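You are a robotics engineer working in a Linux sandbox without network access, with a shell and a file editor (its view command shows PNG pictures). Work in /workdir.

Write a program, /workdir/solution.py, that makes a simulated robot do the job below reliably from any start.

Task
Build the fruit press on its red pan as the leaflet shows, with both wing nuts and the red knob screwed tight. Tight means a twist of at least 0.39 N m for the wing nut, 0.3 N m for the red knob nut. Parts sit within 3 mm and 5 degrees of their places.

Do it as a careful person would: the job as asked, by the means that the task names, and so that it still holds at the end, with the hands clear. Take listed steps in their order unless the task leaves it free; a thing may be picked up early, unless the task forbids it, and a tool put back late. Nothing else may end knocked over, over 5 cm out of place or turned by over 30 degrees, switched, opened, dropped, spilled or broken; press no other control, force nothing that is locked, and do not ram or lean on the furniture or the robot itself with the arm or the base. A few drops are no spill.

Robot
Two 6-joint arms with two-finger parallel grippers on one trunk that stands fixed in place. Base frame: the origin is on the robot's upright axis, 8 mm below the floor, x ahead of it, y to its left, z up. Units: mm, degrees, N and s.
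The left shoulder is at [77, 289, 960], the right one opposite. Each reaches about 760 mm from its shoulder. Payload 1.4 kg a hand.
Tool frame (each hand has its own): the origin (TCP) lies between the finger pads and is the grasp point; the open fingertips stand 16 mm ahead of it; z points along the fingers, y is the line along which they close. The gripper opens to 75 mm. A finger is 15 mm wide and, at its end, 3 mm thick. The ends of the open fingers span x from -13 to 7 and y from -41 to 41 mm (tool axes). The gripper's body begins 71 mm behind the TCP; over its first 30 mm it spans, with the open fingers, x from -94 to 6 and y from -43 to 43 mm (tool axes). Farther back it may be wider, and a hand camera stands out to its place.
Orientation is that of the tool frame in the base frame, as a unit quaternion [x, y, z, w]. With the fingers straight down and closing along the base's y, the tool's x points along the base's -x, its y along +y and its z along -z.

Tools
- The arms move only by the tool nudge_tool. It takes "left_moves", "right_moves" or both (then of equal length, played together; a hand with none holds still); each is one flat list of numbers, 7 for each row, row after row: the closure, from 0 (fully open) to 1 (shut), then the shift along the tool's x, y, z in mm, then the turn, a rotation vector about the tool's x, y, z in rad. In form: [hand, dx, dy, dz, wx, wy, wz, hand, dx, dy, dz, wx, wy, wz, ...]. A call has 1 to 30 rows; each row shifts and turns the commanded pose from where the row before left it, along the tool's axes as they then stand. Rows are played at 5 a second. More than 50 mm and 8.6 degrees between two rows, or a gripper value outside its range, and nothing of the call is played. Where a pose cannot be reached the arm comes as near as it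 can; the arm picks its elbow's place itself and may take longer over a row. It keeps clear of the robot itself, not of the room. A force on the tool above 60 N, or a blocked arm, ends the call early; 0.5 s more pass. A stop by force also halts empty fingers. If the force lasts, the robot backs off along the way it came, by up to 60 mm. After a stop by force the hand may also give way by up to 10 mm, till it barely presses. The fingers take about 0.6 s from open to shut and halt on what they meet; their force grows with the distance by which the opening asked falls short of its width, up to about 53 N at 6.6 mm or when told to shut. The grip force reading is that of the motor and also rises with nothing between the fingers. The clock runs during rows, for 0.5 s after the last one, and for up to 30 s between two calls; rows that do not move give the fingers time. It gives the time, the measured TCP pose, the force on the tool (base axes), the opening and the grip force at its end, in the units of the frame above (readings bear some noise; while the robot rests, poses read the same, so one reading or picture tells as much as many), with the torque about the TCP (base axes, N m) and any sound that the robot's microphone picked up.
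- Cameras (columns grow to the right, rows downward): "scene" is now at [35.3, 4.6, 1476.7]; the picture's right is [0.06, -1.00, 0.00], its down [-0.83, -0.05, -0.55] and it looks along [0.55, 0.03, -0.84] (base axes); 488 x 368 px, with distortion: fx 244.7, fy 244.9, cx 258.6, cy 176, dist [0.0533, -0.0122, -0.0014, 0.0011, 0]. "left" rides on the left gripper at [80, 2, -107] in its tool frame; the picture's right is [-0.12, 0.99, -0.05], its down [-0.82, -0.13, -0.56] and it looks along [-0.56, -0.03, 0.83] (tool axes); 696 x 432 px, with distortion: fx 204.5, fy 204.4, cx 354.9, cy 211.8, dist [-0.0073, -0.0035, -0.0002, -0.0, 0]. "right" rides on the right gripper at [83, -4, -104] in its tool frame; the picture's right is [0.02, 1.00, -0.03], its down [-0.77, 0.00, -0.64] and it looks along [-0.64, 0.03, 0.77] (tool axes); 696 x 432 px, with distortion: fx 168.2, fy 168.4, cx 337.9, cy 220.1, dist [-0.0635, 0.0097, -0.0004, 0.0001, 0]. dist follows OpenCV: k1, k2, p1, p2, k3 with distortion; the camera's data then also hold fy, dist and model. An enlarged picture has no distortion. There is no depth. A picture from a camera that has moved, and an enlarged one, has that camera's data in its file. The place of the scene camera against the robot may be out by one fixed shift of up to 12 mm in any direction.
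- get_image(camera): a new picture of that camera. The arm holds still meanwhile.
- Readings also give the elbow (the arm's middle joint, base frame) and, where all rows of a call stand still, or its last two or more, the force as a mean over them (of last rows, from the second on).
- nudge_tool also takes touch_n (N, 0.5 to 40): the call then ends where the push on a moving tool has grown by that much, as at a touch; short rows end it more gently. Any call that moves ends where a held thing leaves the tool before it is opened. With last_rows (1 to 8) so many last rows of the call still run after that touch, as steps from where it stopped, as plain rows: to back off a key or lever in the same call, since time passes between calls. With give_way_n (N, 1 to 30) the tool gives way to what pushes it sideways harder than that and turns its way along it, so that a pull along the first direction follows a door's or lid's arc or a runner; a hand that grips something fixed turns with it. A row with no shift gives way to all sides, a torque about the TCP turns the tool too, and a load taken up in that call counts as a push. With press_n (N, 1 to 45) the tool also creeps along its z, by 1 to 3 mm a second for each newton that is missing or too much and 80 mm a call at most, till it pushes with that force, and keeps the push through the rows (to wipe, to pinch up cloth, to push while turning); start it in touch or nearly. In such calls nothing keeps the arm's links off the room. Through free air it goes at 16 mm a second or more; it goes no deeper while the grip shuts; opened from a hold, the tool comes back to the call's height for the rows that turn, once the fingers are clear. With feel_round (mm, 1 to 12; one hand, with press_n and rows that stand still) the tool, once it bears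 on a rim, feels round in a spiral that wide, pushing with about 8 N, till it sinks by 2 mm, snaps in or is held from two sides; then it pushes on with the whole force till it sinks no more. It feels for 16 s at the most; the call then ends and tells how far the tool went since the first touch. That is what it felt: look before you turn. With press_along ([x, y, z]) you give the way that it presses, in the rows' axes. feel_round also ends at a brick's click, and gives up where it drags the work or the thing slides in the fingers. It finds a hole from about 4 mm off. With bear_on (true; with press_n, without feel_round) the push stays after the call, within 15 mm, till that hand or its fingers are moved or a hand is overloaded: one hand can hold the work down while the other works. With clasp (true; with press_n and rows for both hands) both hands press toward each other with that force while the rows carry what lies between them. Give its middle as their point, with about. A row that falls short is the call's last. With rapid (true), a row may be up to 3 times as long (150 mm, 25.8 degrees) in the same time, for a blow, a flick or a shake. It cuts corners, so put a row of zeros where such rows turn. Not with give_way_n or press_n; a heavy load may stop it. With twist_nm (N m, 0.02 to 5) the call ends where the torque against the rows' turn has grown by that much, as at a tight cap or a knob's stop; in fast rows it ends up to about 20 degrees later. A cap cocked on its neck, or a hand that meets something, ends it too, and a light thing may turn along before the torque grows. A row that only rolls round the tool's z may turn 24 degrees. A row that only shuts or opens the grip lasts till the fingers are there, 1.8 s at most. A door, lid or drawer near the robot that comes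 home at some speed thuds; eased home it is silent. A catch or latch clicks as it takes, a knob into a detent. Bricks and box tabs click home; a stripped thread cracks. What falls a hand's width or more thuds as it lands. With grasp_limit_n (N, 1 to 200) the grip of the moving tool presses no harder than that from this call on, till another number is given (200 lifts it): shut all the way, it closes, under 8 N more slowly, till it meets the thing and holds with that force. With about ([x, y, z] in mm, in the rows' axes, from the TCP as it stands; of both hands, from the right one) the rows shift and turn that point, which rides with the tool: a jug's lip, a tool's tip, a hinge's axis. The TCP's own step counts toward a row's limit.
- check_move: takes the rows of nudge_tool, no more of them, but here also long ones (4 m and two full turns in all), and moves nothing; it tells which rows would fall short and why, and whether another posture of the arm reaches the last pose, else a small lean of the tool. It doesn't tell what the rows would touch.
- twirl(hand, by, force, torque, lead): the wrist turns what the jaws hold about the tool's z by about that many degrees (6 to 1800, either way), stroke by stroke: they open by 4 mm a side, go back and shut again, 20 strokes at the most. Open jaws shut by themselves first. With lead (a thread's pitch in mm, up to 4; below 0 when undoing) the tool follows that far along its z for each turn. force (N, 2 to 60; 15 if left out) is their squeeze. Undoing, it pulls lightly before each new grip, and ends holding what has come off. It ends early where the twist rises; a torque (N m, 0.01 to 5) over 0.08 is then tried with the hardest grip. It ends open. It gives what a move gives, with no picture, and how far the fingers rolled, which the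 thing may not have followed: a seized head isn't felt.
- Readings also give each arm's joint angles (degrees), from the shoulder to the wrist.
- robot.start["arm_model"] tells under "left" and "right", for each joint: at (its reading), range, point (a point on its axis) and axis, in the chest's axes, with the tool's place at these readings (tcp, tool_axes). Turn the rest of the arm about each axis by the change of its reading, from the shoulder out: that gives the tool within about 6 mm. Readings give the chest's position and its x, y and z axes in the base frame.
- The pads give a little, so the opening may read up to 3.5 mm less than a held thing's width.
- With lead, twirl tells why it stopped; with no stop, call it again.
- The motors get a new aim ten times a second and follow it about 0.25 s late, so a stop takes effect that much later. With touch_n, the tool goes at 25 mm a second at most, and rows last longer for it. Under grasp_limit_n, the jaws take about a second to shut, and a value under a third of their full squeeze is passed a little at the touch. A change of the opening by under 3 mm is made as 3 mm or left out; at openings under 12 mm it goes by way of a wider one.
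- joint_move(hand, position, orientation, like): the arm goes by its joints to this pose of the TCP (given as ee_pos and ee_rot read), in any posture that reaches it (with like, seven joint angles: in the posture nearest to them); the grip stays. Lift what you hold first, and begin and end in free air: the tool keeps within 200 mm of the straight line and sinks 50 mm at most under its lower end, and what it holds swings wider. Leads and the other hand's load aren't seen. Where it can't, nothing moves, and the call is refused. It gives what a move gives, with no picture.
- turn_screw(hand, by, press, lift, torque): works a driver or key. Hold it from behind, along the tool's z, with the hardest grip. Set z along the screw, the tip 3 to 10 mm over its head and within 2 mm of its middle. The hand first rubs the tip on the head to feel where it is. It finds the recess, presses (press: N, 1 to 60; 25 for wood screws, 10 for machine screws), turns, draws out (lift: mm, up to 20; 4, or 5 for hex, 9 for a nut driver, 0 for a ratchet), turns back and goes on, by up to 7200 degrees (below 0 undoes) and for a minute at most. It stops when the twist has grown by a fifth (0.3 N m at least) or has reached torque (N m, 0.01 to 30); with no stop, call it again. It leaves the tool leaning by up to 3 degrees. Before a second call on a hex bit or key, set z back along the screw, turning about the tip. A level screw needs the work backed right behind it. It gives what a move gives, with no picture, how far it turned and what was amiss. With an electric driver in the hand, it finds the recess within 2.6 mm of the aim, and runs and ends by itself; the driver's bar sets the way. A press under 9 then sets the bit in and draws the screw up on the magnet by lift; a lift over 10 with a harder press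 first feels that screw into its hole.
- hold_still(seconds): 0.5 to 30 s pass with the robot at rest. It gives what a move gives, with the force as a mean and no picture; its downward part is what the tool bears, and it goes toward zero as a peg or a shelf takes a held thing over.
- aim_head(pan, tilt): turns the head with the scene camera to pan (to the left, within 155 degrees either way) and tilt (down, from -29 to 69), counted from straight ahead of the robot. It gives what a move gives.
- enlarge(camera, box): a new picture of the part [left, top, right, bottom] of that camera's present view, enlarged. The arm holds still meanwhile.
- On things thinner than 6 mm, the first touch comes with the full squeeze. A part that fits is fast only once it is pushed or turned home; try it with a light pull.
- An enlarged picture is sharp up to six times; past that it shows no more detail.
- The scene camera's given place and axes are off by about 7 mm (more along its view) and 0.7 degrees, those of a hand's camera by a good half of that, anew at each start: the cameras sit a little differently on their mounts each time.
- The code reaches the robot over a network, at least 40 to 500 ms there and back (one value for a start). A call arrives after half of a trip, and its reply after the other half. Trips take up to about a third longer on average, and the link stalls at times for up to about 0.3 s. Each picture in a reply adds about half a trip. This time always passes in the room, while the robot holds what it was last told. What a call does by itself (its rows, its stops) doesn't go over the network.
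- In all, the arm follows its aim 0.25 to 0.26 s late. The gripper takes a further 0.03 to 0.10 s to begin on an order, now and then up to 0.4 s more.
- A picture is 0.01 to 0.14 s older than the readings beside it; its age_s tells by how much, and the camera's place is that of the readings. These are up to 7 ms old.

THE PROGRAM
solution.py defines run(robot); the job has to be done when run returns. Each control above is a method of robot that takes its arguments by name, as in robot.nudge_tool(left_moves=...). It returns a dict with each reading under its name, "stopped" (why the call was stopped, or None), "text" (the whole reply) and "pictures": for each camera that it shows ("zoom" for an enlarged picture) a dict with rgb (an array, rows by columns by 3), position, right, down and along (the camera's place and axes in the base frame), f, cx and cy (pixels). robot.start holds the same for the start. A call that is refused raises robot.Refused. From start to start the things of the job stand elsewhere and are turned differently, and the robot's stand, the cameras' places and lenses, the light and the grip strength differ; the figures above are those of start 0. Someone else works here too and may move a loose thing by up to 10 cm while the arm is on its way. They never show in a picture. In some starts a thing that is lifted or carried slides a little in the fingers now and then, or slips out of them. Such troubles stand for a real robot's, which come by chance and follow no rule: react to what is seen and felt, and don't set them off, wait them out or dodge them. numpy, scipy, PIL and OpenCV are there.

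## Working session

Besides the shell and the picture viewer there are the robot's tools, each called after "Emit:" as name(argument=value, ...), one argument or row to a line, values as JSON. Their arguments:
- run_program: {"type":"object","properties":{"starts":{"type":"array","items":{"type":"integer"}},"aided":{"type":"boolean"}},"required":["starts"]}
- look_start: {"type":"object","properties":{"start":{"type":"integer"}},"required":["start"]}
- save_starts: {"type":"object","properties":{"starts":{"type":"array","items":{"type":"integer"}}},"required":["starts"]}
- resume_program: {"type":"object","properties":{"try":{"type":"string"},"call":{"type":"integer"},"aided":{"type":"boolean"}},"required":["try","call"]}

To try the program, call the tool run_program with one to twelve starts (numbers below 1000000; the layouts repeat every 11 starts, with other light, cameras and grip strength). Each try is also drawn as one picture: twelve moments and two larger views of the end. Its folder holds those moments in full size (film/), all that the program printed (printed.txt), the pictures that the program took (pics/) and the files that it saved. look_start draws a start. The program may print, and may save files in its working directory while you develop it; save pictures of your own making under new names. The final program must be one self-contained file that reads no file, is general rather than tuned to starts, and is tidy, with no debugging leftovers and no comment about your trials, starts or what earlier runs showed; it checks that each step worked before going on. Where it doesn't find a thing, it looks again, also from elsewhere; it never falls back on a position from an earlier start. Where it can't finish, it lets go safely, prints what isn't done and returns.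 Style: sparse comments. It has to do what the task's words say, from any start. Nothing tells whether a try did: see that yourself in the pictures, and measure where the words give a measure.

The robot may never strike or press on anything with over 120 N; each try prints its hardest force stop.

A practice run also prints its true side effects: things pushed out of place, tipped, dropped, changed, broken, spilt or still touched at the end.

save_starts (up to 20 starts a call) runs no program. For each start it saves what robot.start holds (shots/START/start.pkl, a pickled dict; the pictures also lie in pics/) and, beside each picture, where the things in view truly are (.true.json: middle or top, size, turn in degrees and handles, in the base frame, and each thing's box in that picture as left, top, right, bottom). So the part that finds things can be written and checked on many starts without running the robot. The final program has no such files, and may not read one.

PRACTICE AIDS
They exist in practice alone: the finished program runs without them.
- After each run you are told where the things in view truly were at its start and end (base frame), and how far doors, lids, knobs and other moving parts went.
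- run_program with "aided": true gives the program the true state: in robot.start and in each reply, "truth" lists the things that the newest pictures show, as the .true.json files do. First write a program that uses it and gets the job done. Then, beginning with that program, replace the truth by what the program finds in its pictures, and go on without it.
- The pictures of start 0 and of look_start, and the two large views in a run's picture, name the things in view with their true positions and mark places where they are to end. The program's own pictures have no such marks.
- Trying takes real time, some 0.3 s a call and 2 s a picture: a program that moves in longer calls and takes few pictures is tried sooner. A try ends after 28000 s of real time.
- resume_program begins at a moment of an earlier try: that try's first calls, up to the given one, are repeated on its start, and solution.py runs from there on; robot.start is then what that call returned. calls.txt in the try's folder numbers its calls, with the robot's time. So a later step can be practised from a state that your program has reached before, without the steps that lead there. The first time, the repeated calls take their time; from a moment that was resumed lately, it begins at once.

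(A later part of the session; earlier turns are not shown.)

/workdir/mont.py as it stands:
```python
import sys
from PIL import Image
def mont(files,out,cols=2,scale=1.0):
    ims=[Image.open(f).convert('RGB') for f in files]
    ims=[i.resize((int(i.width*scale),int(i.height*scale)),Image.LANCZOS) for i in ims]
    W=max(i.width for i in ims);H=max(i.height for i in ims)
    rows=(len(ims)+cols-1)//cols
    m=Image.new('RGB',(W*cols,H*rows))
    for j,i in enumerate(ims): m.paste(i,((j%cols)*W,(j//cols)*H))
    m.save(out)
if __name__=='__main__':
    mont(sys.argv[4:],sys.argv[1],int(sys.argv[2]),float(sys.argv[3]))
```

```bash
cd /workdir && cat src/shapes.py src/survey.py
```

```text
ROD, ROD_TOP, PAN_FLOOR, TRAY = 88.55, 164.0, 17.0, 5.2


def pan_shape():
    def rim(inset, z):
        arc = polygon(51 - inset, z, 24)[:7] + [65.2, 26.2, 0]
        return np.vstack([arc, arc[::-1] * [-1, 1, 1], arc * [-1, -1, 1], arc[::-1] * [1, -1, 1]])

    shape = Shape(4)
    shape.solid(rim(0, -PAN_FLOOR), rim(0, 0))
    shape.loops(rim(0, 10.5), rim(0, -7))
    edges = [rim(0, 0), rim(0, 10.5), rim(3.3, 10.5), rim(6, 0)]
    corners = [0, 3, 6, 7, 10, 13, 14, 17, 20, 21, 24, 27]
    for a, b in zip(corners, np.roll(corners, 1)):
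        shape.solid(*[edge[[a, b]] for edge in edges])
    for x in (-ROD, ROD):
        shape.round([x, 0, 0], [x, 0, ROD_TOP], 4.6)
        for radius, z in (4.6, 0), (4.6, 146), (3.7, ROD_TOP):
            shape.circle(radius, z, (x, 0))
    return shape


def add_eyes(shape, radius, height, neck, root):
    for side in (-1, 1):
        shape.post(radius, 0, height, (side * ROD, 0), 5.2)
        low, high = [oblong(side * root, side * (ROD - np.sqrt(radius ** 2 - neck ** 2)), -neck, neck, z) for z in (0, height)]
        shape.solid(low, high)
        shape.lines([*low[::2], *high[::2]], [*low[1::2], *high[1::2]])


def band_shape(inner, outer, eye_height, pockets):
    shape = Shape()
    edges = [octagon(apothem, z) for apothem in (inner, outer) for z in (0, 16.3)]
    shape.loops(*edges)
    shape.lines([*edges[0], *edges[2]], [*edges[1], *edges[3]])
    for k in range(8):
        shape.solid(*[edge[[k - 1, k]] for edge in edges])
        if pockets:
            shape.loops(turned(oblong(46, 58.4, -16.5, 16.5, 16.3), k * np.pi / 4))
    add_eyes(shape, 11.1, eye_height, 6.3, outer)
    return shape


def stave_shape():
    shape = Shape()
    low, high = [oblong(-15.8, 15.8, -5.5, 5.5, z) for z in (2.7, 90.4)]
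    foot, top = [oblong(-14, 14, -3.8, 3.8, z) for z in (0, 93.1)]
    shape.solid(foot, low, high, top)
    shape.loops(low, high, top)
    shape.lines(low, high)
    return shape


def turned_shape(step, *posts, bore=0):
    shape = Shape(step)
    for post in posts:
        shape.post(*post, bore=bore)
    return shape


def beam_shape():
    shape = turned_shape(3, (15.7, 0, 21.5), (11.1, 64.4, 68.3))
    add_eyes(shape, 12, 14, 9.8, 12.3)
    shape.round([0, 0, 21.5], [0, 0, 64.4], 7.2)
    shape.prism(square(5.6, 68.3), square(5.25, 81))
    shape.round([0, 0, 81], [0, 0, 92], 3.5)
    shape.circle(2.9, 92)
    return shape


def nut_shape():
    shape = turned_shape(1.5, (9.4, 0, 12.1), bore=4.9)
    wing = np.array([[9, 0, 3.2], [19.2, 0, 10.2], [21, 0, 22], [13, 0, 22], [9, 0, 12.4]])
    for angle in (0, np.pi):
        shape.prism(turned(wing - [0, 2.05, 0], angle), turned(wing + [0, 2.05, 0], angle))
    return shape


def handle_shape():
    shape = Shape(2)
    shape.prism(square(11.9, 0), square(11.9, 12.4))
    shape.loops(square(6.6, 12.4))
    for way in polygon(1, 0, 4):
        shape.round(11.9 * way + 7.2 * UP, 37 * way + 7.2 * UP, 4.1)
        shape.post(7.25, 3.6, 11, 43.8 * way[:2])
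        shape.solid(polygon(7.25, 11, 12, 43.8 * way), polygon(3.7, 14.6, 12, 43.8 * way))
        shape.circle(3.7, 14.6, 43.8 * way[:2])
    return shape


SHAPES = {
    "pan": pan_shape(),
    "ring": band_shape(43.4, 61, 10.3, True),
    "hoop": band_shape(59.2, 61.9, 16, False),
    "stave": stave_shape(),
    "long sleeve": turned_shape(2, (8.75, 0, 60.4), bore=5.15),
    "short sleeve": turned_shape(2, (8.75, 0, 41.5), bore=5.15),
    "plate": turned_shape(3, (42.1, 0, 13.2), (18.5, 15, 18.7), (10.2, 19, 122.6)),
    "beam": beam_shape(),
    "nut": nut_shape(),
    "handle": handle_shape(),
    "knob": turned_shape(1.5, (8, 0, 7), (15, 7, 18.2)),
}
SYMMETRY = {"pan": 2, "ring": 2, "hoop": 2, "stave": 2, "beam": 2, "nut": 2, "handle": 4}


def finger_shape():
    """The finger on the tool's +y side with the jaws shut."""
    shape = Shape()
    cuts = [np.array([[back, inner, z], [5.5, inner, z], [5.5, front, z], [max(back, -12), front, z], [back, rear, z]])
            for z, back, inner, front, rear in [(15.5, -7, 0, 3, 3), (0, -20.5, 0, 5, 4), (-12, -31, 0, 9, 5),
                                                (-35, -54, 1, 20, 8), (-46, -72, 2, 27, 12), (-52, -98, 2, 30, 20),
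                                                (-70, -98, 2, 30, 20)]]
    for a, b in zip(cuts, cuts[1:]):
        shape.solid(a, b)
    return shape


def palm_shape(camera):
    shape = Shape(7)
    shape.solid(oblong(-95, 6, -44, 44, -56), oblong(-95, 6, -44, 44, -90))
    shape.solid(oblong(-95, -70, -17, 17, -90), oblong(-95, -70, -17, 17, -112))
    shape.round([-44, 0, -90], [-44, 0, -180], 30)
    x, y, z = camera
    shape.solid(*[oblong(x - 14, x + 18, y - 14, y + 14, z + dz) for dz in (4, -30)])
    shape.solid(*[oblong(-20, x, min(y, 0) - 12, max(y, 0) + 12, z + dz) for dz in (-10, -24)])
    return shape


FINGER = finger_shape()
LINK = Shape()
LINK.solid(polygon(28, -45, 6), polygon(52, 0, 6), polygon(28, 45, 6))
MIRROR = np.diag([1.0, -1, 1, 1])


def jaws(tool, width):
    return [(FINGER, tool @ side @ pose([0, width / 2, 0])) for side in (np.eye(4), MIRROR)]


COUNTS = {"ring": 1, "hoop": 1, "plate": 1, "beam": 1, "handle": 1, "knob": 1, "nut": 2, "stave": 8,
          "long sleeve": 2, "short sleeve": 2}
ALIKE = [["ring", "hoop"], ["plate"], ["beam"], ["handle"], ["knob"], ["nut"], ["stave"], ["long sleeve", "short sleeve"]]
BENCH = np.array([[150, -640], [870, 620]])
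LEVEL = np.array([8, 8, 2, 0.004, 0.004, 0.3])
PLINTH = Shape(10)
PLINTH.solid(oblong(-300, 0, -425, 425, -60), oblong(-300, 0, -425, 425, 0))
PLINTH.lines(*[np.array([[0, y, 0], [0, y, -60]]) for y in (-400, 400)])


def turns(kind, step):
    """Yaws that tell a part's attitudes apart."""
    return np.arange(0, 2 * np.pi / SYMMETRY[kind] - 1e-6, np.radians(step)) if kind in SYMMETRY else [0.0]


def best_views(views, point, radius, number):
    """The views that show the place around the point best, from different sides."""
    probes = point + np.vstack([polygon(radius, 15, 8), polygon(radius / 2, 40, 4)])
    worth = []
    for view in views:
        uv, depth = view.project(probes)
        seen = view.inside(uv) & (depth > 30)
        for other, at in view.blocks:
            if seen.any():
                seen &= ~other.hides(apply(inv(at), probes), apply(inv(at), view.eye), 0)
        worth.append(seen.mean() ** 2 * min(1.5, view.f / np.linalg.norm(view.eye - point)))
    worth, ways, chosen = np.array(worth), unit([view.eye - point for view in views]), []
    while len(chosen) < number and worth.max() > 0.06:
        k = worth.argmax()
        chosen.append(views[k])
        worth *= np.clip(np.linalg.norm(ways - ways[k], axis=1) / 0.5, 0, 1)
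    return chosen


class Thing:
    def __init__(self, kind, shape, place):
        self.kind, self.shape, self.pose = kind, shape, place
        self.seat = None

    @property
    def at(self):
        return self.pose[:3, 3]

    def corners(self):
        return apply(self.pose, self.shape.corners)


class World:
    """The parts, and the table that they stand on."""

    def __init__(self):
        self.things, self.shapes, self.size, self.table = [], dict(SHAPES), 1.0, 742.0
        self.clutter, self.flats, self.plinth = np.zeros((0, 3)), np.zeros((0, 3)), pose([154, 0, 857])

    @property
    def pan(self):
        return self.things[0]

    def of(self, kind):
        return [thing for thing in self.things if thing.kind == kind]

    def blocks(self, *but):
        return [(thing.shape, thing.pose) for thing in self.things if thing not in but]

    def built(self):
        return [thing for thing in self.things if thing is self.pan or thing.seat]

    def press(self):
        """The pan and what has been put on it, as one shape in the pan's frame."""
        shape = Shape()
        for thing in self.built():
            shape.add(thing.shape, inv(self.pan.pose) @ thing.pose)
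        return shape

    def move_press(self, place):
        change = place @ inv(self.pan.pose)
        for thing in self.built():
            thing.pose = change @ thing.pose

    def resize(self, size):
        self.size = size
        self.shapes = {kind: shape.scaled(size) for kind, shape in SHAPES.items()}
        for thing in self.things:
            thing.shape = self.shapes[thing.kind]

    def rest(self, kind):
        """Heights above the table at which a part may stand."""
        return {"pan": [PAN_FLOOR * self.size], "beam": [12.2 * self.size]}.get(kind, [TRAY, 0.0])

    def overlaps(self, kind, place):
        core = self.shapes[kind].core
        return any(np.mean(thing.shape.distance(apply(inv(thing.pose) @ place, core)) < 1) > 0.05
                   for thing in self.things if np.linalg.norm(thing.at - place[:3, 3]) < 250)

    def proposals(self, kind, views, area, heights, number):
        """Likely places of a part within the area, the best first."""
        shape, found = self.shapes[kind], []
        radius = np.linalg.norm(shape.corners[:, :2], axis=1).max()
        cell = 4.0 if kind == "pan" else 3.0 if radius > 80 else 2.0
        counts = np.ceil((area[1] - area[0]) / (90 * cell)).astype(int)
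        tile = (area[1] - area[0]) / counts
        for index in np.ndindex(*counts):
            middle = np.r_[area[0] + tile * (np.array(index) + 0.5), self.table]
            own = best_views(views, middle, 0.4 * tile.max(), 2 if radius > 40 else 4)
            places = [upright(middle + UP * z, yaw) for z in heights
                      for yaw in turns(kind, min(12, np.degrees(1.8 * cell / radius)))]
            if own:
                scores = scan(shape, places, own, cell, int(tile.max() / 2 / cell) + 2, most=60)
                found += peaks(scores, places, cell, number)
        free = (place for _, place in sorted(found, key=lambda f: -f[0]) if not self.overlaps(kind, place))
        return list(itertools.islice(free, number))

    def pin_down(self, kind, place, views, but=None):
        """Fits a part that stands near the place."""
        shape = self.shapes[kind]
        blocks = [block for block in self.blocks(but) if np.linalg.norm(block[1][:3, 3] - place[:3, 3]) < 250]
        views = best_views(views, place[:3, 3], 0.6 * np.abs(shape.corners[:, :2]).max(), 6)
        if not views:
            return Fit(place, 0.0, 0.0, 1.0)
        radius = np.linalg.norm(shape.corners[:, :2], axis=1).max()
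        yaws = yaw_of(place) + (np.arange(-2, 3) * 2 / radius if kind in SYMMETRY else np.zeros(1))
        places = [upright([*place[:2, 3], self.table + z], yaw) for z in self.rest(kind) for yaw in yaws]
        start = peaks(scan(shape, places, views[:4], 1.3, 6, blocks=blocks), places, 1.3, 1)[0][1]
        return refine(shape, start, views, LEVEL, blocks, (2, 1.2, 0.7))

    def find(self, kinds, views, area, least, spare=5):
        """Adds the missing parts of these kinds, as far as the views show them."""
        missing = lambda kind: COUNTS[kind] - len(self.of(kind))
        fits = [(kind, self.pin_down(kind, place, views)) for kind in kinds if missing(kind)
                for place in self.proposals(kind, views, area, [np.mean(self.rest(kind))], 2 * missing(kind) + spare)]
        while fits := [(kind, fit) for kind, fit in fits if missing(kind) and not self.overlaps(kind, fit.pose)]:
            kind, best = max(fits, key=lambda f: merit(f[1]))
            if merit(best) < least:
                return
            thing = Thing(kind, self.shapes[kind], best.pose)
            thing.fit = best
            self.things.append(thing)
            fits = [(kind, self.pin_down(kind, fit.pose, views) if np.linalg.norm(fit.pose[:3, 3] - thing.at) < 70 else fit)
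                    for kind, fit in fits if not self.overlaps(kind, fit.pose)]
            thing.rest = max((merit(f) for k, f in fits if k == thing.kind), default=0)

    def find_plinth(self, views):
        """The front edge of the robot's own stand, which may overhang the table."""
        axes = np.eye(3)[::2]
        place = peaks(scan(PLINTH, [self.plinth], views, 3, 7, axes), [self.plinth], 3, 1, axes)[0][1]
        self.plinth = refine(PLINTH, place, views, [5, 0.01, 5, 0.01, 0.0001, 0.01], widths=(3, 2)).pose

    def find_pan(self, scene, views):
        """The pan gives the table's height and the size of all parts."""
        best = None
        for place in self.proposals("pan", [scene], BENCH, [5, 17, 35], 3):
            fit = refine(SHAPES["pan"], place, [scene], [10, 10, 30, 0.01, 0.01, 0.2], widths=(6, 4, 2.5, 1.5))
            best = fit if best is None or fit.quality > best.quality else best
        own = best_views(views, best.pose[:3, 3], 70, 10)
        trials = [(size, pose(scene.eye + size * (best.pose[:3, 3] - scene.eye), best.pose[:3, :3]))
                  for size in np.arange(0.91, 1.11, 0.005)]
        size, place = max(trials, key=lambda t: scan(SHAPES["pan"].scaled(t[0]), [t[1]], own, 3.0).item())
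        for widths in (3, 2), (1.2, 0.7):
            fit = refine(SHAPES["pan"].scaled(size), place, own, [5, 5, 5, 0.02, 0.02, 0.05, 0.02], widths=widths)
            size, place = size * fit.size, fit.pose
        if fit.quality < 0.25:
            raise Trouble("the pan is not in sight")
        self.resize(size)
        self.things.append(Thing("pan", self.shapes["pan"], place))
        self.things[0].fit = fit
        self.things[0].rest = 0
        self.table = place[2, 3] - PAN_FLOOR * size

    def level(self, views):
        """Refits what has been found, and gives the change of frame that makes the table level."""
        rows, wanted, weights, sizes = [], [], [], []
        for thing in self.things:
            radius = np.abs(thing.shape.corners).max()
            own = best_views(views, thing.at, 0.6 * radius, 10)
            fit = refine(thing.shape, thing.pose, own, [3, 3, 5, 0.02, 0.02, 0.05, 0.01], self.blocks(thing), (2, 1.2, 0.7))
            thing.pose = fit.pose
            if radius > 90:
                sizes.append(fit.size)
            normal = fit.pose[:3, 2]
            rows += [[1, *(thing.at[:2] - [450, 0])], [0, 1, 0], [0, 0, 1]]
            wanted += [thing.at[2] - self.rest(thing.kind)[0], -normal[0], -normal[1]]
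            weights += [1 / 0.6, radius / 0.6, radius / 0.6]
        rows, wanted, weights = np.array(rows), np.array(wanted), np.array(weights)
        trust = weights
        for _ in range(8):
            plane = np.linalg.lstsq(rows * trust[:, None], wanted * trust, rcond=None)[0]
            trust = weights / np.hypot(1, weights * (rows @ plane - wanted))
        self.resid = (rows @ plane - wanted) * weights, sizes
        self.resize(self.size * np.median(sizes))
        self.table = plane[0]
        pivot = pose([450, 0, plane[0]])
        change = nudged(pivot, np.array([0, 0, 0, -plane[2], plane[1], 0])) @ inv(pivot)
        for thing in self.things:
            thing.pose = upright(apply(change, thing.at), yaw_of(change @ thing.pose))
        for view in views:
            view.rebase(change)
        self.clutter, self.plinth = apply(change, self.clutter), change @ self.plinth
        return change

    def tidy(self):
        """Keeps those points of the clutter that belong to something else that stands on the table."""
        points = self.clutter[(self.clutter[:, 2] > self.table + 16) & (self.clutter[:, 0] > 250)]
        for thing in self.things:
            points = points[thing.shape.distance(apply(inv(thing.pose), points)) > 20]
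        self.clutter = points[(norm(points[:, None] - points) < 45).sum(axis=1) >= 4]

    def find_flats(self, scene):
        """Bare patches of table or tray among the parts."""
        grid = np.moveaxis(np.mgrid[BENCH[0, 0]:BENCH[1, 0], BENCH[0, 1]:BENCH[1, 1]], 0, -1)
        uv = scene.project(np.dstack([grid, np.full(grid.shape[:2], self.table + 2)]))[0]
        plan = cv2.remap(scene.rgb, uv.astype(np.float32), None, cv2.INTER_LINEAR)
        plan = cv2.GaussianBlur(np.log(plan.astype(np.float32) + 20), (0, 0), 1.5)
        rough = np.hypot(*[norm(slope) for slope in np.gradient(plan, axis=(0, 1))]) > 0.045
        among = np.zeros(rough.shape, np.uint8)
        outline = cv2.convexHull(np.int32([thing.at[1::-1] - BENCH[0, ::-1] for thing in self.things]))
        cv2.fillConvexPoly(among, outline, 1)
        cv2.fillConvexPoly(among, cv2.convexHull(np.int32(self.pan.corners()[:, 1::-1] - BENCH[0, ::-1])), 0)
        flat = (ndimage.distance_transform_edt(scene.inside(uv) & ~rough) > 21) & (among > 0) & (grid % 6 == 0).all(axis=2)
        green = plan[..., 1] - plan[..., 0]
        tray = green[tuple(np.int32(self.of("hoop")[0].at[:2] - BENCH[0]))]
        on_tray = green[flat] > (tray + np.percentile(green[flat], 20)) / 2
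        self.flats = np.vstack([np.c_[grid[flat], self.table + TRAY * on_tray], self.of("plate")[0].at])
```

```bash
cd /workdir && cat src/fit.py; sed -n 1,110p src/view.py
```

```text
EDGE = 7.0
BINS = 12


def contrast(gx, gy, nx, ny):
    across, along = gx * nx + gy * ny, gy * nx - gx * ny
    return np.maximum(np.sqrt((across ** 2).sum(axis=-1)) - np.sqrt((along ** 2).sum(axis=-1)), 0)


class Edges:
    """The edges of a view, shrunk by half octaves."""

    def __init__(self, view, level):
        shrink = 2 ** (-level / 2)
        rgb = cv2.GaussianBlur(view.rgb, (0, 0), 0.4 / shrink) if level else view.rgb
        size = tuple(int(n * shrink) for n in rgb.shape[1::-1])
        rgb = cv2.warpAffine(rgb, np.eye(2, 3) * shrink, size)
        valid = cv2.warpAffine(view.valid.astype(np.uint8), np.eye(2, 3) * shrink, size, flags=cv2.INTER_NEAREST)
        self.view = View(rgb, view.f * shrink, view.centre * shrink, view.pose, valid > 0)
        tone = cv2.GaussianBlur(np.sqrt(rgb.astype(np.float32) + 6) * 22, (0, 0), 0.8)
        self.slopes = [cv2.Scharr(tone, -1, dx, 1 - dx, scale=0.06) for dx in (1, 0)]

    @staticmethod
    def of(view, point, per_mm):
        """The edges at a scale that shows the point with no more than about per_mm pixels a millimetre."""
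        level = int(np.clip(round(2 * np.log2(view.f / max(view.project(point)[1], 30) / per_mm)), 0, 8))
        if level not in view.cache:
            view.cache[level] = Edges(view, level)
        view.cache[level].view.pose = view.pose
        return view.cache[level]

    def normals(self, points, tangents):
        uv = self.view.project(points)[0]
        way = self.view.project(points + 0.1 * tangents)[0] - uv
        return uv, unit(way[:, ::-1] * [1, -1] + 1e-9)

    def nearest(self, uv, normal, width):
        """Offset along each normal to the likeliest edge within about width pixels, and how clear that edge is."""
        offsets = np.arange(-int(4.4 * width) - 2, int(4.4 * width) + 3) / 2
        spots = uv[:, None] + offsets[:, None] * normal[:, None]
        side = (normal[:, ::-1] * [1.2, -1.2])[:, None]
        gx, gy = [sum(cv2.remap(g, (spots + k * side).astype(np.float32), None, cv2.INTER_LINEAR) for k in (-1, 0, 1)) / 3
                  for g in self.slopes]
        size = contrast(gx, gy, normal[:, 0, None, None], normal[:, 1, None, None])
        size = ndimage.convolve1d(size, [0.25, 0.5, 0.25], axis=1)
        before, here, after = size[:, :-2], size[:, 1:-1], size[:, 2:]
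        peak = (here > before) & (here >= after)
        places = offsets[1:-1] + peak * (before - after) / np.minimum(before + after - 2 * here, -1e-6) / 4
        clear = peak * here ** 2 / (here ** 2 + EDGE ** 2)
        best = np.arange(len(uv)), (clear * here ** 0.3 * np.exp(-0.5 * (places / width) ** 2)).argmax(axis=1)
        return places[best], clear[best]

    def evidence(self):
        """For each direction, how much more of an edge lies at each pixel than around it."""
        gx, gy = self.slopes
        xx, xy, yy = [cv2.GaussianBlur((a * b).sum(axis=2), (0, 0), 0.7) for a, b in ((gx, gx), (gx, gy), (gy, gy))]
        angle, size = np.arctan2(2 * xy, xx - yy) / 2, np.hypot(2 * xy, xx - yy)
        v, u = np.indices(size.shape, np.float32)
        clear = size / (size + EDGE ** 2) * ndimage.binary_erosion(self.view.valid, iterations=3)
        for k in (-1, 1):
            clear *= size >= cv2.remap(size, u + k * np.cos(angle), v + k * np.sin(angle), cv2.INTER_LINEAR)
        maps = []
        for k in range(BINS):
            own = (clear * np.clip(1.7 - np.abs(wrap(angle - k * np.pi / BINS, np.pi)) * BINS / np.pi, 0, 1)).astype(np.float32)
            near = np.minimum(3 * cv2.GaussianBlur(own, (0, 0), 1.2), 1)
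            maps.append(np.uint8(120 * (near - cv2.blur(near, (17, 17)) + 1) + 0.5))
        return maps


def visible(shape, place, view, blocks=()):
    """The points and directions of the shape's lines that the view shows, and their share of those facing it."""
    eye = apply(inv(place), view.eye)
    points, tangents = shape.outline(eye)
    facing = ~shape.hides(points, eye, -0.35)
    points, tangents = apply(place, points[facing]), tangents[facing] @ place[:3, :3].T
    uv, depth = view.project(points)
    seen = view.inside(uv, 4) & (depth > 25)
    for other, at in [*view.blocks, *blocks]:
        if seen.any():
            back = inv(at)
            seen[seen] = ~other.hides(apply(back, points[seen]), apply(back, view.eye), -0.2)
    return points[seen], tangents[seen], seen.mean() if len(seen) else 0.0


def scan(shape, places, views, cell, count=0, axes=np.eye(3)[:2], blocks=(), most=80):
    """How well the shape's lines meet edges, for each place shifted by up to count cells along both axes."""
    size = 2 * count + 1
    total = np.zeros((len(places), size, size), np.float32)
    for view in views:
        edges = Edges.of(view, places[0][:3, 3], 1.7 / cell)
        small = edges.view
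        lens = np.array([[small.f, 0, small.centre[0]], [0, small.f, small.centre[1]], [0, 0, 1]]) @ view.pose[:3, :3].T
        warp = np.c_[lens @ axes.T * cell, np.zeros(3)]
        for sheet, place in zip(total, places):
            points, tangents, share = visible(shape, place, view, blocks)
            pick = np.unique(np.linspace(0, len(points) - 1, min(len(points), most)).astype(int))
            normal = edges.normals(points[pick], tangents[pick])[1]
            bins = np.round(np.arctan2(normal[:, 1], normal[:, 0]) * BINS / np.pi).astype(int) % BINS
            votes = np.zeros((size, size), np.float32)
            for corner, k in zip((points[pick] - view.eye - count * cell * axes.sum(axis=0)) @ lens.T, bins):
                warp[:, 2] = corner
                votes += cv2.warpPerspective(edges.evidence[k], warp, (size, size), borderValue=120,
                                             flags=cv2.INTER_LINEAR | cv2.WARP_INVERSE_MAP)
            if len(pick):
                sheet += (votes / len(pick) / 120 - 1) * share
    return total / len(views)


def peaks(scores, places, cell, number, axes=np.eye(3)[:2]):
    """The best separate maxima of a scan, as scores and places."""
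    best, count = scores.max(axis=0), scores.shape[1] // 2
    rows, columns = np.nonzero(best == ndimage.maximum_filter(best, 5))
    order = np.argsort(-best[rows, columns])[:number]
    return [(best[j, i], nudged(places[scores[:, j, i].argmax()], np.r_[(np.array([i, j]) - count) * cell @ axes, 0, 0, 0]))
            for j, i in zip(rows[order], columns[order])]


def hunches(shape, places, views, cell, count, number, blocks, axes=np.eye(3)[:2]):
    """Starting places for fits, from a scan around the given ones."""
    scores = scan(shape, places, views, cell, count, axes, blocks, 110)
    scores -= 0.003 * np.hypot(*np.mgrid[-count:count + 1, -count:count + 1])
    return [place for _, place in peaks(scores, places, cell, number, axes)]


class Fit(NamedTuple):
    pose: np.ndarray
    quality: float
    seen: float
    size: float


def refine(shape, place, views, spread, blocks=(), widths=(2, 1.2, 0.7, 0.4), frame=None, prior=None):
    """Fits the shape's lines to the views' edges. Spread is how far the place may stray from the prior,
    as shifts and turns in the frame's axes; a seventh number lets the size change too."""
    prior = place if prior is None else prior
    frame = pose(place[:3, 3]) if frame is None else frame
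    firm = np.r_[spread, 1e-6][:7] ** -2.0
    to_frame = np.kron(np.eye(2), frame[:3, :3].T)
    size, quality, seen = 1.0, 0.0, 0.0
    for width in widths:
        sights = []
        for view in views:
            points, tangents, share = visible(shape, place, view, blocks)
            depth = view.project(points)[1]
            bands = np.log(depth.max(initial=1) / depth) // 0.5
            for band in np.unique(bands) if len(points) >= 8 else ():
                some = bands == band
                sights.append((Edges.of(view, points[some].mean(axis=0), 2.5 / width), apply(inv(place), points[some]),
                               tangents[some] @ place[:3, :3], share * some.mean(), min(1, 150 / len(points))))
        for _ in range(3):
            stray = np.r_[to_frame @ gap(place @ inv(prior) @ frame, frame), size - 1]
            lhs, rhs, marks = np.diag(firm), -firm * stray, []
            for edges, points, tangents, share, worth in sights:
                points, view = apply(place, points * size), edges.view
                uv, normal = edges.normals(points, tangents @ place[:3, :3].T)
                per_mm = view.f / view.project(points)[1]
                reach = max(1.2, width * np.median(per_mm))
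                offset, clear = edges.nearest(uv, normal, reach)
                push = np.c_[normal, -((uv - view.centre) * normal).sum(axis=1) / view.f] @ view.pose[:3, :3].T * per_mm[:, None]
                slope = np.c_[np.c_[push, np.cross(points - frame[:3, 3], push)] @ to_frame.T,
                              ((points - place[:3, 3]) * push).sum(axis=1)]
                weight = worth * clear / (offset ** 2 + (0.6 * reach) ** 2)
                lhs += slope.T @ (slope * weight[:, None])
                rhs += slope.T @ (weight * offset)
                marks.append([share * np.mean(clear * np.exp(-0.5 * (offset / max(0.8, 0.5 * reach)) ** 2)), share])
            step = np.linalg.solve(lhs, rhs)
            place = frame @ nudged(np.eye(4), step[:6]) @ inv(frame) @ place
            size += step[6]
            if marks:
                quality, seen = np.sum(marks, axis=0)
                quality /= seen
    return Fit(place, quality, seen, size)


def merit(fit):
    return fit.quality * fit.seen / (fit.seen + 0.5)


def likeliest(shape, starts, views, spread, blocks, **options):
    """The best of the fits from several places, with a little favour for the first."""
    fits = [refine(shape, start, views, spread, blocks, **options) for start in starts]
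    return max(fits, key=lambda fit: merit(fit) + 0.015 * (fit is fits[0]))


def lens_matrix(lens):
    return np.array([[lens["f"], 0, lens["cx"] - 0.5], [0, lens.get("fy", lens["f"]), lens["cy"] - 0.5], [0, 0, 1]])


def distorted(lens, rays):
    points = np.c_[rays, np.ones(len(rays))]
    return cv2.projectPoints(points, np.zeros(3), np.zeros(3), lens_matrix(lens),
                             np.array(lens.get("dist", [0] * 5), float))[0][:, 0]


class View:
    """An undistorted picture with the pose of its camera and whatever of the robot blocks it."""

    def __init__(self, rgb, f, centre, camera, valid=None):
        self.rgb, self.f, self.centre, self.pose = rgb, f, np.asarray(centre, float), camera
        self.valid = np.ones(rgb.shape[:2], bool) if valid is None else valid
        self.blocks = []
        self.cache = {}

    @classmethod
    def of(cls, picture, camera):
        rgb, matrix = picture["rgb"], lens_matrix(picture)
        valid = None
        if "dist" in picture:
            flat = matrix.copy()
            flat[1, 1] = flat[0, 0]
            u, v = cv2.initUndistortRectifyMap(matrix, np.array(picture["dist"], float), None, flat,
                                               rgb.shape[1::-1], cv2.CV_32FC1)
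            valid = (u > 0) & (v > 0) & (u < rgb.shape[1] - 1) & (v < rgb.shape[0] - 1)
            rgb = cv2.remap(rgb, u, v, cv2.INTER_CUBIC, borderMode=cv2.BORDER_REPLICATE)
        return cls(rgb, picture["f"], matrix[:2, 2], camera, valid)

    @property
    def eye(self):
        return self.pose[:3, 3]

    def rebase(self, change):
        self.pose = change @ self.pose
        self.blocks = [(shape, change @ at) for shape, at in self.blocks]

    def project(self, points):
        local = apply(inv(self.pose), points)
        depth = np.maximum(local[..., 2], 1e-3)
        return local[..., :2] / depth[..., None] * self.f + self.centre, local[..., 2]

    def inside(self, uv, border=2):
        height, width = self.valid.shape
        u, v = uv[..., 0], uv[..., 1]
        ok = (u >= border) & (v >= border) & (u < width - border - 1) & (v < height - border - 1)
        return ok & self.valid[np.clip(v, 0, height - 1).astype(int), np.clip(u, 0, width - 1).astype(int)]

    def on_plane(self, uv, z):
        rays = np.c_[(np.atleast_2d(uv) - self.centre) / self.f, np.ones(len(np.atleast_2d(uv)))] @ self.pose[:3, :3].T
        return self.eye + rays * ((z - self.eye[2]) / rays[:, 2:])


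def features(view, keep):
    grey = cv2.cvtColor(view.rgb, cv2.COLOR_RGB2GRAY)
    sift = cv2.SIFT_create(2000, contrastThreshold=0.02, enable_precise_upscale=True)
    keys, codes = sift.detectAndCompute(grey, (keep & view.valid).astype(np.uint8))
    if len(keys) < 20:
        return np.zeros((0, 2)), np.zeros((0, 128), np.float32), np.zeros(0)
    rays = (np.array([k.pt for k in keys]) - view.centre) / view.f
    weight = view.f / np.sqrt(np.maximum(1, np.array([k.size for k in keys]) / 4))
    return rays, np.sqrt(codes / codes.sum(axis=1, keepdims=True)), weight


def tracks(views, found):
    """Chains matching features; gives each sighting's view, point number, ray and weight."""
    first = np.cumsum([0] + [len(f[0]) for f in found])
    links = []
    for i, j in itertools.combinations(range(len(views)), 2):
        if views[i].pose[:3, 2] @ views[j].pose[:3, 2] < 0.4 or min(len(found[i][0]), len(found[j][0])) < 20:
            continue
        likeness = found[i][1] @ found[j][1].T
        rows, best = np.arange(len(likeness)), likeness.argmax(axis=1)
        top = likeness[rows, best]
        mutual = likeness.max(axis=0)[best] <= top
        likeness[rows, best] = 0
        good = np.flatnonzero(mutual & (1 - top < 0.68 * (1 - likeness.max(axis=1))))
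        if len(good) < 14:
            continue
        _, agree = cv2.findEssentialMat(found[i][0][good], found[j][0][best[good]], np.eye(3), cv2.USAC_ACCURATE,
                                        0.999, 1 / min(views[i].f, views[j].f))
        if agree is not None and agree.sum() >= 13 and agree.mean() > 0.35:
            links += [(-top[k], first[i] + k, first[j] + best[k]) for k in good[agree[:, 0] > 0]]
    owner = np.repeat(np.arange(len(views)), np.diff(first))
    group = {}
    for _, a, b in sorted(links):
        one, other = group.setdefault(a, {owner[a]: a}), group.setdefault(b, {owner[b]: b})
        if not one.keys() & other.keys():
            one.update(other)
            group.update({k: one for k in other.values()})
    chains = [list(g.values()) for g in {id(g): g for g in group.values()}.values() if len(g) >= 2]
    if len(chains) < 100:
        raise Trouble("the cameras show too little to calibrate the arms")
    members = np.concatenate(chains)
    number = np.repeat(np.arange(len(chains)), [len(c) for c in chains])
    return (owner[members], number, np.vstack([f[0] for f in found])[members],
            np.concatenate([f[2] for f in found])[members])


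def summed(index, values, count):
    total = np.zeros((count,) + values.shape[1:])
    np.add.at(total, index, values)
    return total
```

```bash
cd /workdir && grep -n "SCREW knob" runs/025_start4/log.txt; awk '/SCREW knob/{f=1} f' runs/025_start4/log.txt | cut -c1-330 | head -50
```

```text
223: 701  1593  1246 SCREW knob left [ 67.5 260.  380. ]
 701  1593  1246 SCREW knob left [ 67.5 260.  380. ]
 706  1611  1255     descended [1.  0.3 2.1][ 0.1 -0.1 -0.3] [-2.   0.4 -0.6]
 710  1617  1261     anchor q0.55 s0.2 [-0.9  0.4  0. ][ 0.  -0.  -0.2]
 710  1617  1261   SEATED knob q0.51 s1.0 [-0.7  1.9  5.7][  0.8   0.9 -90. ]
 710  1617  1261     pan [([445.0, -61.0, 841.0], -90.0)]
 713  1625  1265   !! nudge_tool None ['left hand out of reach, approached as far as the arm can: row 4 (row 4: the arm would meet the other arm; short by 3.0 mm and 0.0 degrees)']
 715  1628  1266   !! nudge_tool None ['left hand out of reach, approached as far as the arm can: row 1 (row 1: the arm would meet the other arm; short by 9.0 mm and 0.0 degrees)']
 716  1629  1267     descended [ -1.4  -0.8 -23.2][ 1.2  0.5 -0.1] [ 0.5 -1.4  1.9]
 717  1631  1268     swing 380 [ -1.4  -0.8 -23.2][ 1.2  0.5 -0.1] [0.7 0.1 0.2] tw 0.01 w 45.9 H [ 0.8  0.6 -0.2]
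 718  1637  1280     swing 260 [16.3 -9.1  0.9][-2.  -4.6 -0.1] [-2.1  2.  -0.2] tw -0.00 w 0.0 H [ 0.7  0.6 -0.2]
 718  1637  1280   STROKE False [-0.7  1.9  5.7][  0.   0. -90.]
 721  1638  1290     PRESS MOVED [465.3 -68.3 758.9] 89.8
 721  1638  1290     anchor q0.51 s0.8 [ 0. -0.  0.][0. 0. 0.]
 721  1638  1291   SEATED knob q0.52 s1.3 [ 0.1 -0.3  5.5][  1.   -0.4 -90. ]
 721  1638  1291     pan [([460.0, -69.0, 841.0], -90.0)]
 722  1646  1310   !! nudge_tool None ['the left forearm leant on something, up to 6 N']
 722  1646  1310     swing 380 [ -0.9  -4.3 -12.1][ 0.3 -0.   0.3] [-0.6  1.4  0. ] tw -0.03 w 45.9 H [-4.6  4.6  0.3]
 723  1651  1329     swing 260 [ 13.   -0.9 -10.1][ 0.8 -2.   2. ] [-5.3  4.5  2.6] tw -0.03 w 28.6 H [-2.3  4.5  0.3]
 723  1651  1329   STROKE False [2.  8.8 5.1][  0.    0.  147.9]
 724  1656  1339   !! nudge_tool None ['left hand out of reach, approached as far as the arm can: row 20 (row 20: the arm would meet the other arm; short by 4.0 mm and 3.0 degrees)']
 724  1656  1339     swing 380 [ 4.8 -9.9  6. ][-1.  -1.   3.7] [-2.1  4.4 -1.3] tw -0.02 w 45.6 H [-1.9  4.6  0.3]
 725  1658  1344   !! nudge_tool stopped in row 3 (left hand): the torque grew by the amount asked; the commanded pose is now the measured one ['stopped in row 3 (left hand): the torque grew by the amount asked; the commanded pose is now the measured one']
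 725  1658  1344     swing 260 [0. 0. 0.][0. 0. 0.] [ 0.3  1.8 -0.8] tw -0.11 w 28.6 H [-2.3  4.6  0.3]
 728  1663  1367     swing 363 [ 3.1 -4.9  5.8][-0.1 -0.6 -2.1] [-2.9  2.1 -0.8] tw 0.08 w 28.6 H [-3.2  3.2  0.8]
 729  1666  1378     swing 352 [ 3.1 -4.5  5.4][-0.3 -0.8 -1.6] [-3.2  2.7  1.4] tw 0.06 w 28.6 H [-3.2  3.2  0.8]
 730  1668  1388     swing 341 [ 3.1 -4.6  5.5][-0.7 -1.3 -1.4] [-1.8  1.8  0. ] tw 0.03 w 28.6 H [-3.2  3.2  0.8]
 731  1670  1398     swing 329 [ 3.3 -4.3  5.3][-0.9 -1.4 -1.2] [-3.7  2.2  0.2] tw 0.07 w 28.6 H [-3.4  3.2  0.8]
 732  1672  1408     swing 318 [ 2.7 -4.1  5.4][-1.3 -1.4 -0.5] [-3.5  2.5  1.1] tw 0.01 w 28.6 H [-3.6  3.2  0.8]
 733  1674  1418     swing 306 [ 2.7 -4.2  5.6][-1.6 -1.1 -0.1] [-2.4  2.1 -0.5] tw 0.03 w 28.6 H [-3.5  3.2  0.8]
 734  1677  1429     swing 295 [ 3.2 -4.   5.5][-1.6 -0.8 -0.4] [-1.3  0.6 -0.1] tw -0.01 w 28.4 H [-3.5  3.2  0.8]
 735  1679  1439     swing 283 [ 3.  -4.4  5.7][-1.6 -0.5 -0.2] [-0.9  0.1 -1.6] tw -0.02 w 28.4 H [-3.5  3.2  0.8]
 736  1681  1449     swing 272 [ 3.2 -4.1  5.6][-1.6 -0.4 -0.5] [-1.3  0.  -1.6] tw -0.00 w 28.4 H [-3.5  3.2  0.8]
 737  1683  1459     swing 260 [ 3.  -4.5  5.9][-1.7 -0.3 -0.6] [-0.7  1.6 -3.8] tw -0.04 w 28.4 H [-3.5  3.2  0.8]
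 738  1685  1467     swing 260 [ 2.9 -4.4  5.8][-1.6 -0.4 -0.7] [-1.6  0.7 -3.4] tw -0.03 w 28.6 H [-3.5  3.2  0.8]
 738  1685  1467     held 4.6 [-3.5  3.2  1.8][-0.1  0.3  0.8] [-0.8  0.5  1.5]
 738  1685  1467   STROKE False [ 2.4 11.3  4.6][ 0.   0.  28.7]
 739  1690  1484     swing 380 [ 0.7 -2.1 -3.1][0.3 0.1 4.3] [ 0.2  0.8 -0.5] tw -0.01 w 45.6 H [-3.5  3.2  0.8]
 740  1692  1490   !! nudge_tool stopped in row 3 (left hand): the torque grew by the amount asked; the commanded pose is now the measured one ['the left forearm leant on something, up to 6 N', 'stopped in row 3 (left hand): the torque grew by the amount asked; the commanded pose is now the measured one']
 740  1692  1490     swing 260 [0. 0. 0.][0. 0. 0.] [-0.6  0.2 -0.7] tw -0.01 w 28.6 H [-3.6  3.1  0.9]
 742  1696  1504     swing 364 [ 0.3 -3.5 -4. ][-0.5  0.3 -0.6] [ 0.4 -0.1  0.8] tw 0.02 w 28.6 H [-3.5  3.2  0.9]
 743  1698  1512     swing 353 [ 0.2 -3.5 -4. ][-0.3  0.4 -0.4] [ 0.2 -0.6  1.5] tw -0.02 w 28.6 H [-3.6  3.2  1. ]
 744  1700  1520     swing 341 [ 0.4 -3.1 -3.9][-0.2  0.4 -0.4] [0.5 0.2 1. ] tw -0.01 w 28.6 H [-3.6  3.2  1. ]
 745  1702  1527     swing 330 [ 0.4 -2.9 -4.1][-0.2  0.3 -0.9] [-2.4  2.4  2.2] tw 0.04 w 28.6 H [-3.7  3.1  1. ]
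 746  1704  1536     swing 318 [ 0.3 -2.5 -3.8][-0.2  0.1 -0.1] [-3.9  2.5  1.8] tw 0.09 w 28.6 H [-3.8  3.1  1. ]
 747  1707  1544     swing 307 [ 0.4 -2.5 -3.8][-0.2  0.1 -0.1] [-3.   3.5  0.3] tw 0.07 w 28.6 H [-3.8  3.1  1. ]
 748  1709  1551     swing 296 [ 0.7 -2.2 -3.8][-0.2  0.1  0.3] [-2.6  2.9  1.7] tw 0.04 w 28.6 H [-3.8  3.1  1. ]
 749  1711  1559     swing 284 [ 0.7 -2.4 -3.7][ 0.1 -0.   0.1] [-2.   2.1  0.9] tw 0.04 w 28.6 H [-3.8  3.1  1. ]
 750  1713  1566     swing 273 [ 0.9 -2.5 -3.8][ 0.2 -0.  -0.3] [-2.3  1.6  1.6] tw 0.04 w 28.6 H [-3.8  3.1  1. ]
 751  1716  1573     swing 261 [ 1.4 -1.6 -3.5][-0.  -0.2  0.4] [-1.9  2.2  0. ] tw -0.00 w 28.6 H [-3.8  3.1  1. ]
 752  1717  1578     swing 260 [ 1.3 -1.6 -3.6][ 0.  -0.2  0.3] [-2.2  1.5  1.9] tw 0.02 w 28.6 H [-3.8  3.1  1. ]
```

```bash
cd /workdir && ls runs/025_start4/film runs/025_start4 | head -70; sed -n 700,725p runs/025_start4/calls.txt | cut -c1-200; cat tmp/o4.py; cat dev/util.py; cat dev/look.py
```

```text
runs/025_start4:
calls.txt
film
film.png
log.txt
look458_stand.pkl
look467_hand.pkl
look478_seat.pkl
look487_seat.pkl
look506_seat.pkl
look521_seat.pkl
look536_seat.pkl
look549_seat.pkl
look556_stand.pkl
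look564_hand.pkl
look574_seat.pkl
look585_seat.pkl
look603_seat.pkl
look618_seat.pkl
look633_seat.pkl
look649_seat.pkl
look659_stand.pkl
look668_hand.pkl
look678_seat.pkl
look682_stand.pkl
look692_hand.pkl
look701_seat.pkl
look710_seat.pkl
look721_seat.pkl
look783_seat.pkl
pics
printed.txt
solution.py
state478.pkl
state552.pkl
state574.pkl
state652.pkl
state678.pkl
state701.pkl
state805.pkl

runs/025_start4/film:
00_886s.png
01_935s.png
02_1042s.png
03_1098s.png
04_1160s.png
05_1224s.png
06_1364s.png
07_1441s.png
08_1517s.png
09_1599s.png
10_1774s.png
11_1852s.png
700 1594.1 s enlarge
701 1594.6 s enlarge
702 1598.8 s nudge_tool
703 1604.8 s nudge_tool
704 1606.8 s nudge_tool
705 1608.8 s nudge_tool
706 1610.7 s nudge_tool
707 1612.1 s nudge_tool
708 1617.2 s nudge_tool
709 1617.5 s enlarge
710 1617.9 s enlarge
711 1620.9 s nudge_tool
712 1623.0 s nudge_tool
713 1624.6 s nudge_tool
714 1626.6 s nudge_tool
715 1627.6 s nudge_tool
716 1629.4 s nudge_tool
717 1630.9 s nudge_tool
718 1636.7 s nudge_tool
719 1638.5 s nudge_tool
720 1638.8 s enlarge
721 1639.2 s enlarge
722 1645.8 s nudge_tool
723 1651.2 s nudge_tool
724 1656.3 s nudge_tool
725 1658.0 s nudge_tool
import os; os.environ['OPENBLAS_NUM_THREADS']='1'
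import sys,time; sys.path.insert(0,'/workdir/dev')
from util import *
from scipy.spatial import cKDTree
for s in map(int,sys.argv[1:]):
    rig,w=offline(s); t0=time.time(); print(s,'pan',w.pan.at,np.degrees(yaw_of(w.pan.pose)).round())
    for group in seats(w.size):
        for seat,t in zip(group,w.of(group[0].kind)): t.pose=w.pan.pose@seat.place; t.seat=seat
        if group[0].kind in TURNING_HOLDS:
            for t in w.of(group[0].kind):
                try:
                    h,g,sw=share_out(rig,w,t); T=w.pan.pose@g
                    A=np.vstack([apply(T,hand_points(h,5))]); B=np.vstack([apply(upright(t.at,a)@grasp_at(TURNING_HOLDS[t.kind][0],sw.tilt,w.size).tool,hand_points(sw.arm,60)) for a in np.linspace(sw.low,sw.high,7)])
                    print('  ',t.kind,t.at[:2],'hold',h.hand,T[:2,3],'tilt %.0f az %.0f cost %.1f'%(np.degrees(np.arcsin(-T[2,0])),np.degrees(np.arctan2(-T[0,1],T[1,1])),rate(h,Relief(w),T[None],22,35)[0][0]),'lean %.2f'%T[2,1],'| sweep %.1f'%sw.cost,np.degrees(sw[2:]),'gap %.0f'%cKDTree(A).query(B)[0].min(),'%.0fs'%(time.time()-t0),flush=True)
                except Trouble as e: print('  ',t.kind,'FAIL')
import sys,pickle; sys.path.insert(0,'/workdir/dev')
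from lib import *
np.set_printoptions(precision=1,suppress=True,linewidth=200)
def mkview(d): return View(d['rgb'],d['f'],d['centre'],d['pose'],d['valid'])
def bright(im,g=0.7): return np.clip(255*(im/255.)**g,0,255).astype(np.uint8)
def sheet(ims,cols,out='/workdir/tmp/a.png',sc=1):
    ims=[cv2.resize(i,None,fx=sc,fy=sc,interpolation=cv2.INTER_AREA if sc<1 else cv2.INTER_CUBIC) if sc!=1 else i for i in ims]
    H=max(i.shape[0] for i in ims);W=max(i.shape[1] for i in ims)
    m=np.zeros((H*((len(ims)+cols-1)//cols),W*cols,3),np.uint8)
    for j,i in enumerate(ims): m[j//cols*H:j//cols*H+i.shape[0],j%cols*W:j%cols*W+i.shape[1]]=i
    cv2.imwrite(out,m[...,::-1])
def label(im,t): cv2.putText(im,t,(4,16),0,0.5,(0,0,0),3); cv2.putText(im,t,(4,16),0,0.5,(255,255,0),1); return im
def ortho(v,O,ex,ey,xr,yr,ppm,step=10,g=0.7):
    xs=np.arange(xr[0],xr[1],1/ppm); ys=np.arange(yr[1],yr[0],-1/ppm)
    P=np.array(O)+xs[None,:,None]*np.array(ex)+ys[:,None,None]*np.array(ey)
    uv=v.project(P)[0].astype(np.float32); im=bright(cv2.remap(v.rgb,uv[...,0],uv[...,1],cv2.INTER_CUBIC),g); o=im.copy()
    for x in range(int(np.ceil(xr[0]/step))*step,int(xr[1]),step):
        u=int(round((x-xr[0])*ppm)); cv2.line(o,(u,0),(u,len(ys)),(255,0,255) if x==0 else (0,255,255),1)
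    for y in range(int(np.ceil(yr[0]/step))*step,int(yr[1]),step):
        w=int(round((yr[1]-y)*ppm)); cv2.line(o,(0,w),(len(xs),w),(255,0,255) if y==0 else (0,255,255),1)
    im=cv2.addWeighted(im,.68,o,.32,0); k=step*(1 if step*ppm>=30 else 2)
    for x in range(int(np.ceil(xr[0]/k))*k,int(xr[1]),k): cv2.putText(im,str(x),(int((x-xr[0])*ppm)-8,len(ys)-4),0,0.38,(255,255,0),1)
    for y in range(int(np.ceil(yr[0]/k))*k,int(yr[1]),k): cv2.putText(im,str(y),(1,int((yr[1]-y)*ppm)+4),0,0.38,(255,255,0),1)
    return im
def load(s):
    D=pickle.load(open(f'/workdir/runs/009_start{s}/data.pkl','rb')); views=[]
    for d in D['views']:
        v=mkview(d['v']); a=D['state']['arms'][d['h']]; T=v.pose@inv(a['mount']); v.blocks=jaws(T,75)+[(palm_shape([0,0,-300]),T)]; views.append(v)
    return D,mkview(D['scene']),views
def overlay(v,things,blocks=(),crop=None,size=None,col=(0,255,255)):
    im=bright(v.rgb,.8); U=[v.project(visible(s,T,v,[b for b in list(things)+list(blocks) if b[1] is not T])[0])[0] for s,T in things]; uv=np.vstack(U); lo=np.zeros(2,int); k=1
    if crop and len(uv): lo=np.maximum(uv.min(0)-crop,0).astype(int); hi=(uv.max(0)+crop).astype(int); im=im[lo[1]:hi[1],lo[0]:hi[0]]
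    if size: k=size/max(im.shape[:2]); im=cv2.resize(im,None,fx=k,fy=k,interpolation=cv2.INTER_CUBIC if k>1 else cv2.INTER_AREA)
    im=np.ascontiguousarray(im)
    for q in ((uv-lo+.5)*k-.5): cv2.circle(im,tuple((q*16).astype(int)),13,col,-1,cv2.LINE_AA,4)
    return im
def plot(series,H=130,W=1200):
    ims=[]
    for name,ys in series:
        ys=np.atleast_2d(ys); lo,hi=ys.min()-1e-6,ys.max()+1e-6; im=np.full((H,W,3),255,np.uint8); im[-1]=0
        for y,c in zip(ys,[(200,0,0),(0,0,220),(0,150,0),(0,0,0)]):
            P=np.c_[np.linspace(5,W-5,len(y)),(hi-y)/(hi-lo)*(H-10)+5].astype(np.int32); cv2.polylines(im,[P],False,c,1,cv2.LINE_AA)
            for p in P: cv2.circle(im,tuple(map(int,p)),2,c,-1)
        ims.append(label(im,f'{name} {lo:.2f}..{hi:.2f}'))
    sheet(ims,1)
def offline(s):
    D=pickle.load(open(f'/workdir/runs/009_start{s}/data.pkl','rb')); W=pickle.load(open(f'/workdir/tmp/w{s}.pkl','rb'))
    class R: start=D['start']
    rig=Rig(R)
    for h,a in rig.arms.items():
        for k in 'offset','base','mount': setattr(a,k,D['state']['arms'][h][k])
    rig.scene=D['state']['scene']; rig.rebase(W['change'])
    w=World(); w.resize(W['size']); w.table=W['table']; w.things=[Thing(k,w.shapes[k],p) for k,p in W['things']]
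    w.clutter=W['clutter']; w.tidy(); sv=mkview(D['scene']); sv.rebase(W['change']); w.find_flats(sv); w.sv=sv; w.plinth=pose([[154.8,154.1,155.4,147.9,158.3,156.9,154.3,153.2,160.5,163.1,162.6][s],0,857])
    if s==8: w.things=[t for t in w.things if t.at[0]<820]
    return rig,w
import os; os.environ['OPENBLAS_NUM_THREADS']='1'
import sys; sys.path.insert(0,'/workdir/dev')
from util import *
import lib
_src=open('/workdir/dev/hook.py').read()
exec(_src[_src.index('def restore'):_src.index('JOB = None')]); exec(_src[_src.index('def pg'):_src.index('def after')])
def getlook(path):
    D=pickle.load(open(path,'rb')); job=restore(None,D['state']); rig,w=job.rig,job.world
    blocks=[(PLINTH,w.plinth)]+[b for a in rig.arms.values() for b in a.blocks()]
    views=[]
    for d in D['views']:
        v=View(cv2.imdecode(d['jpg'],1),d['f'],d['centre'],d['pose']); v.blocks=blocks; v.name=min(['scene','left','right'],key=lambda n:norm(rig.camera(n)[:3,3]-v.eye)); views.append(v)
    return D,job,views,w.things[D['thing']],Fit(*D['fit'])
def draw(path,size=640):
    D,job,views,t,fit=getlook(path); t.pose=fit.pose
    return [label(overlay(v,job.world.blocks(),v.blocks,size=size),v.name+' '+pg(v.pose,job.rig.camera(v.name))) for v in views]
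if __name__=='__main__':
    ims=[i for p in sys.argv[2:] for i in draw(f'/workdir/runs/{sys.argv[1]}/look{p}.pkl',int(os.environ.get('SZ',620)))]
    sheet(ims,int(os.environ.get('COLS',3)))
```

```bash
cd /workdir && python3 mont.py tmp/a.png 2 1 runs/025_start4/film/10_1774s.png runs/025_start4/film/11_1852s.png runs/025_start4/film/03_1098s.png runs/025_start4/film/06_1364s.png && python3 -c "
import cv2; print(cv2.imread('tmp/a.png').shape)"
```

```text
(800, 1280, 3)
```

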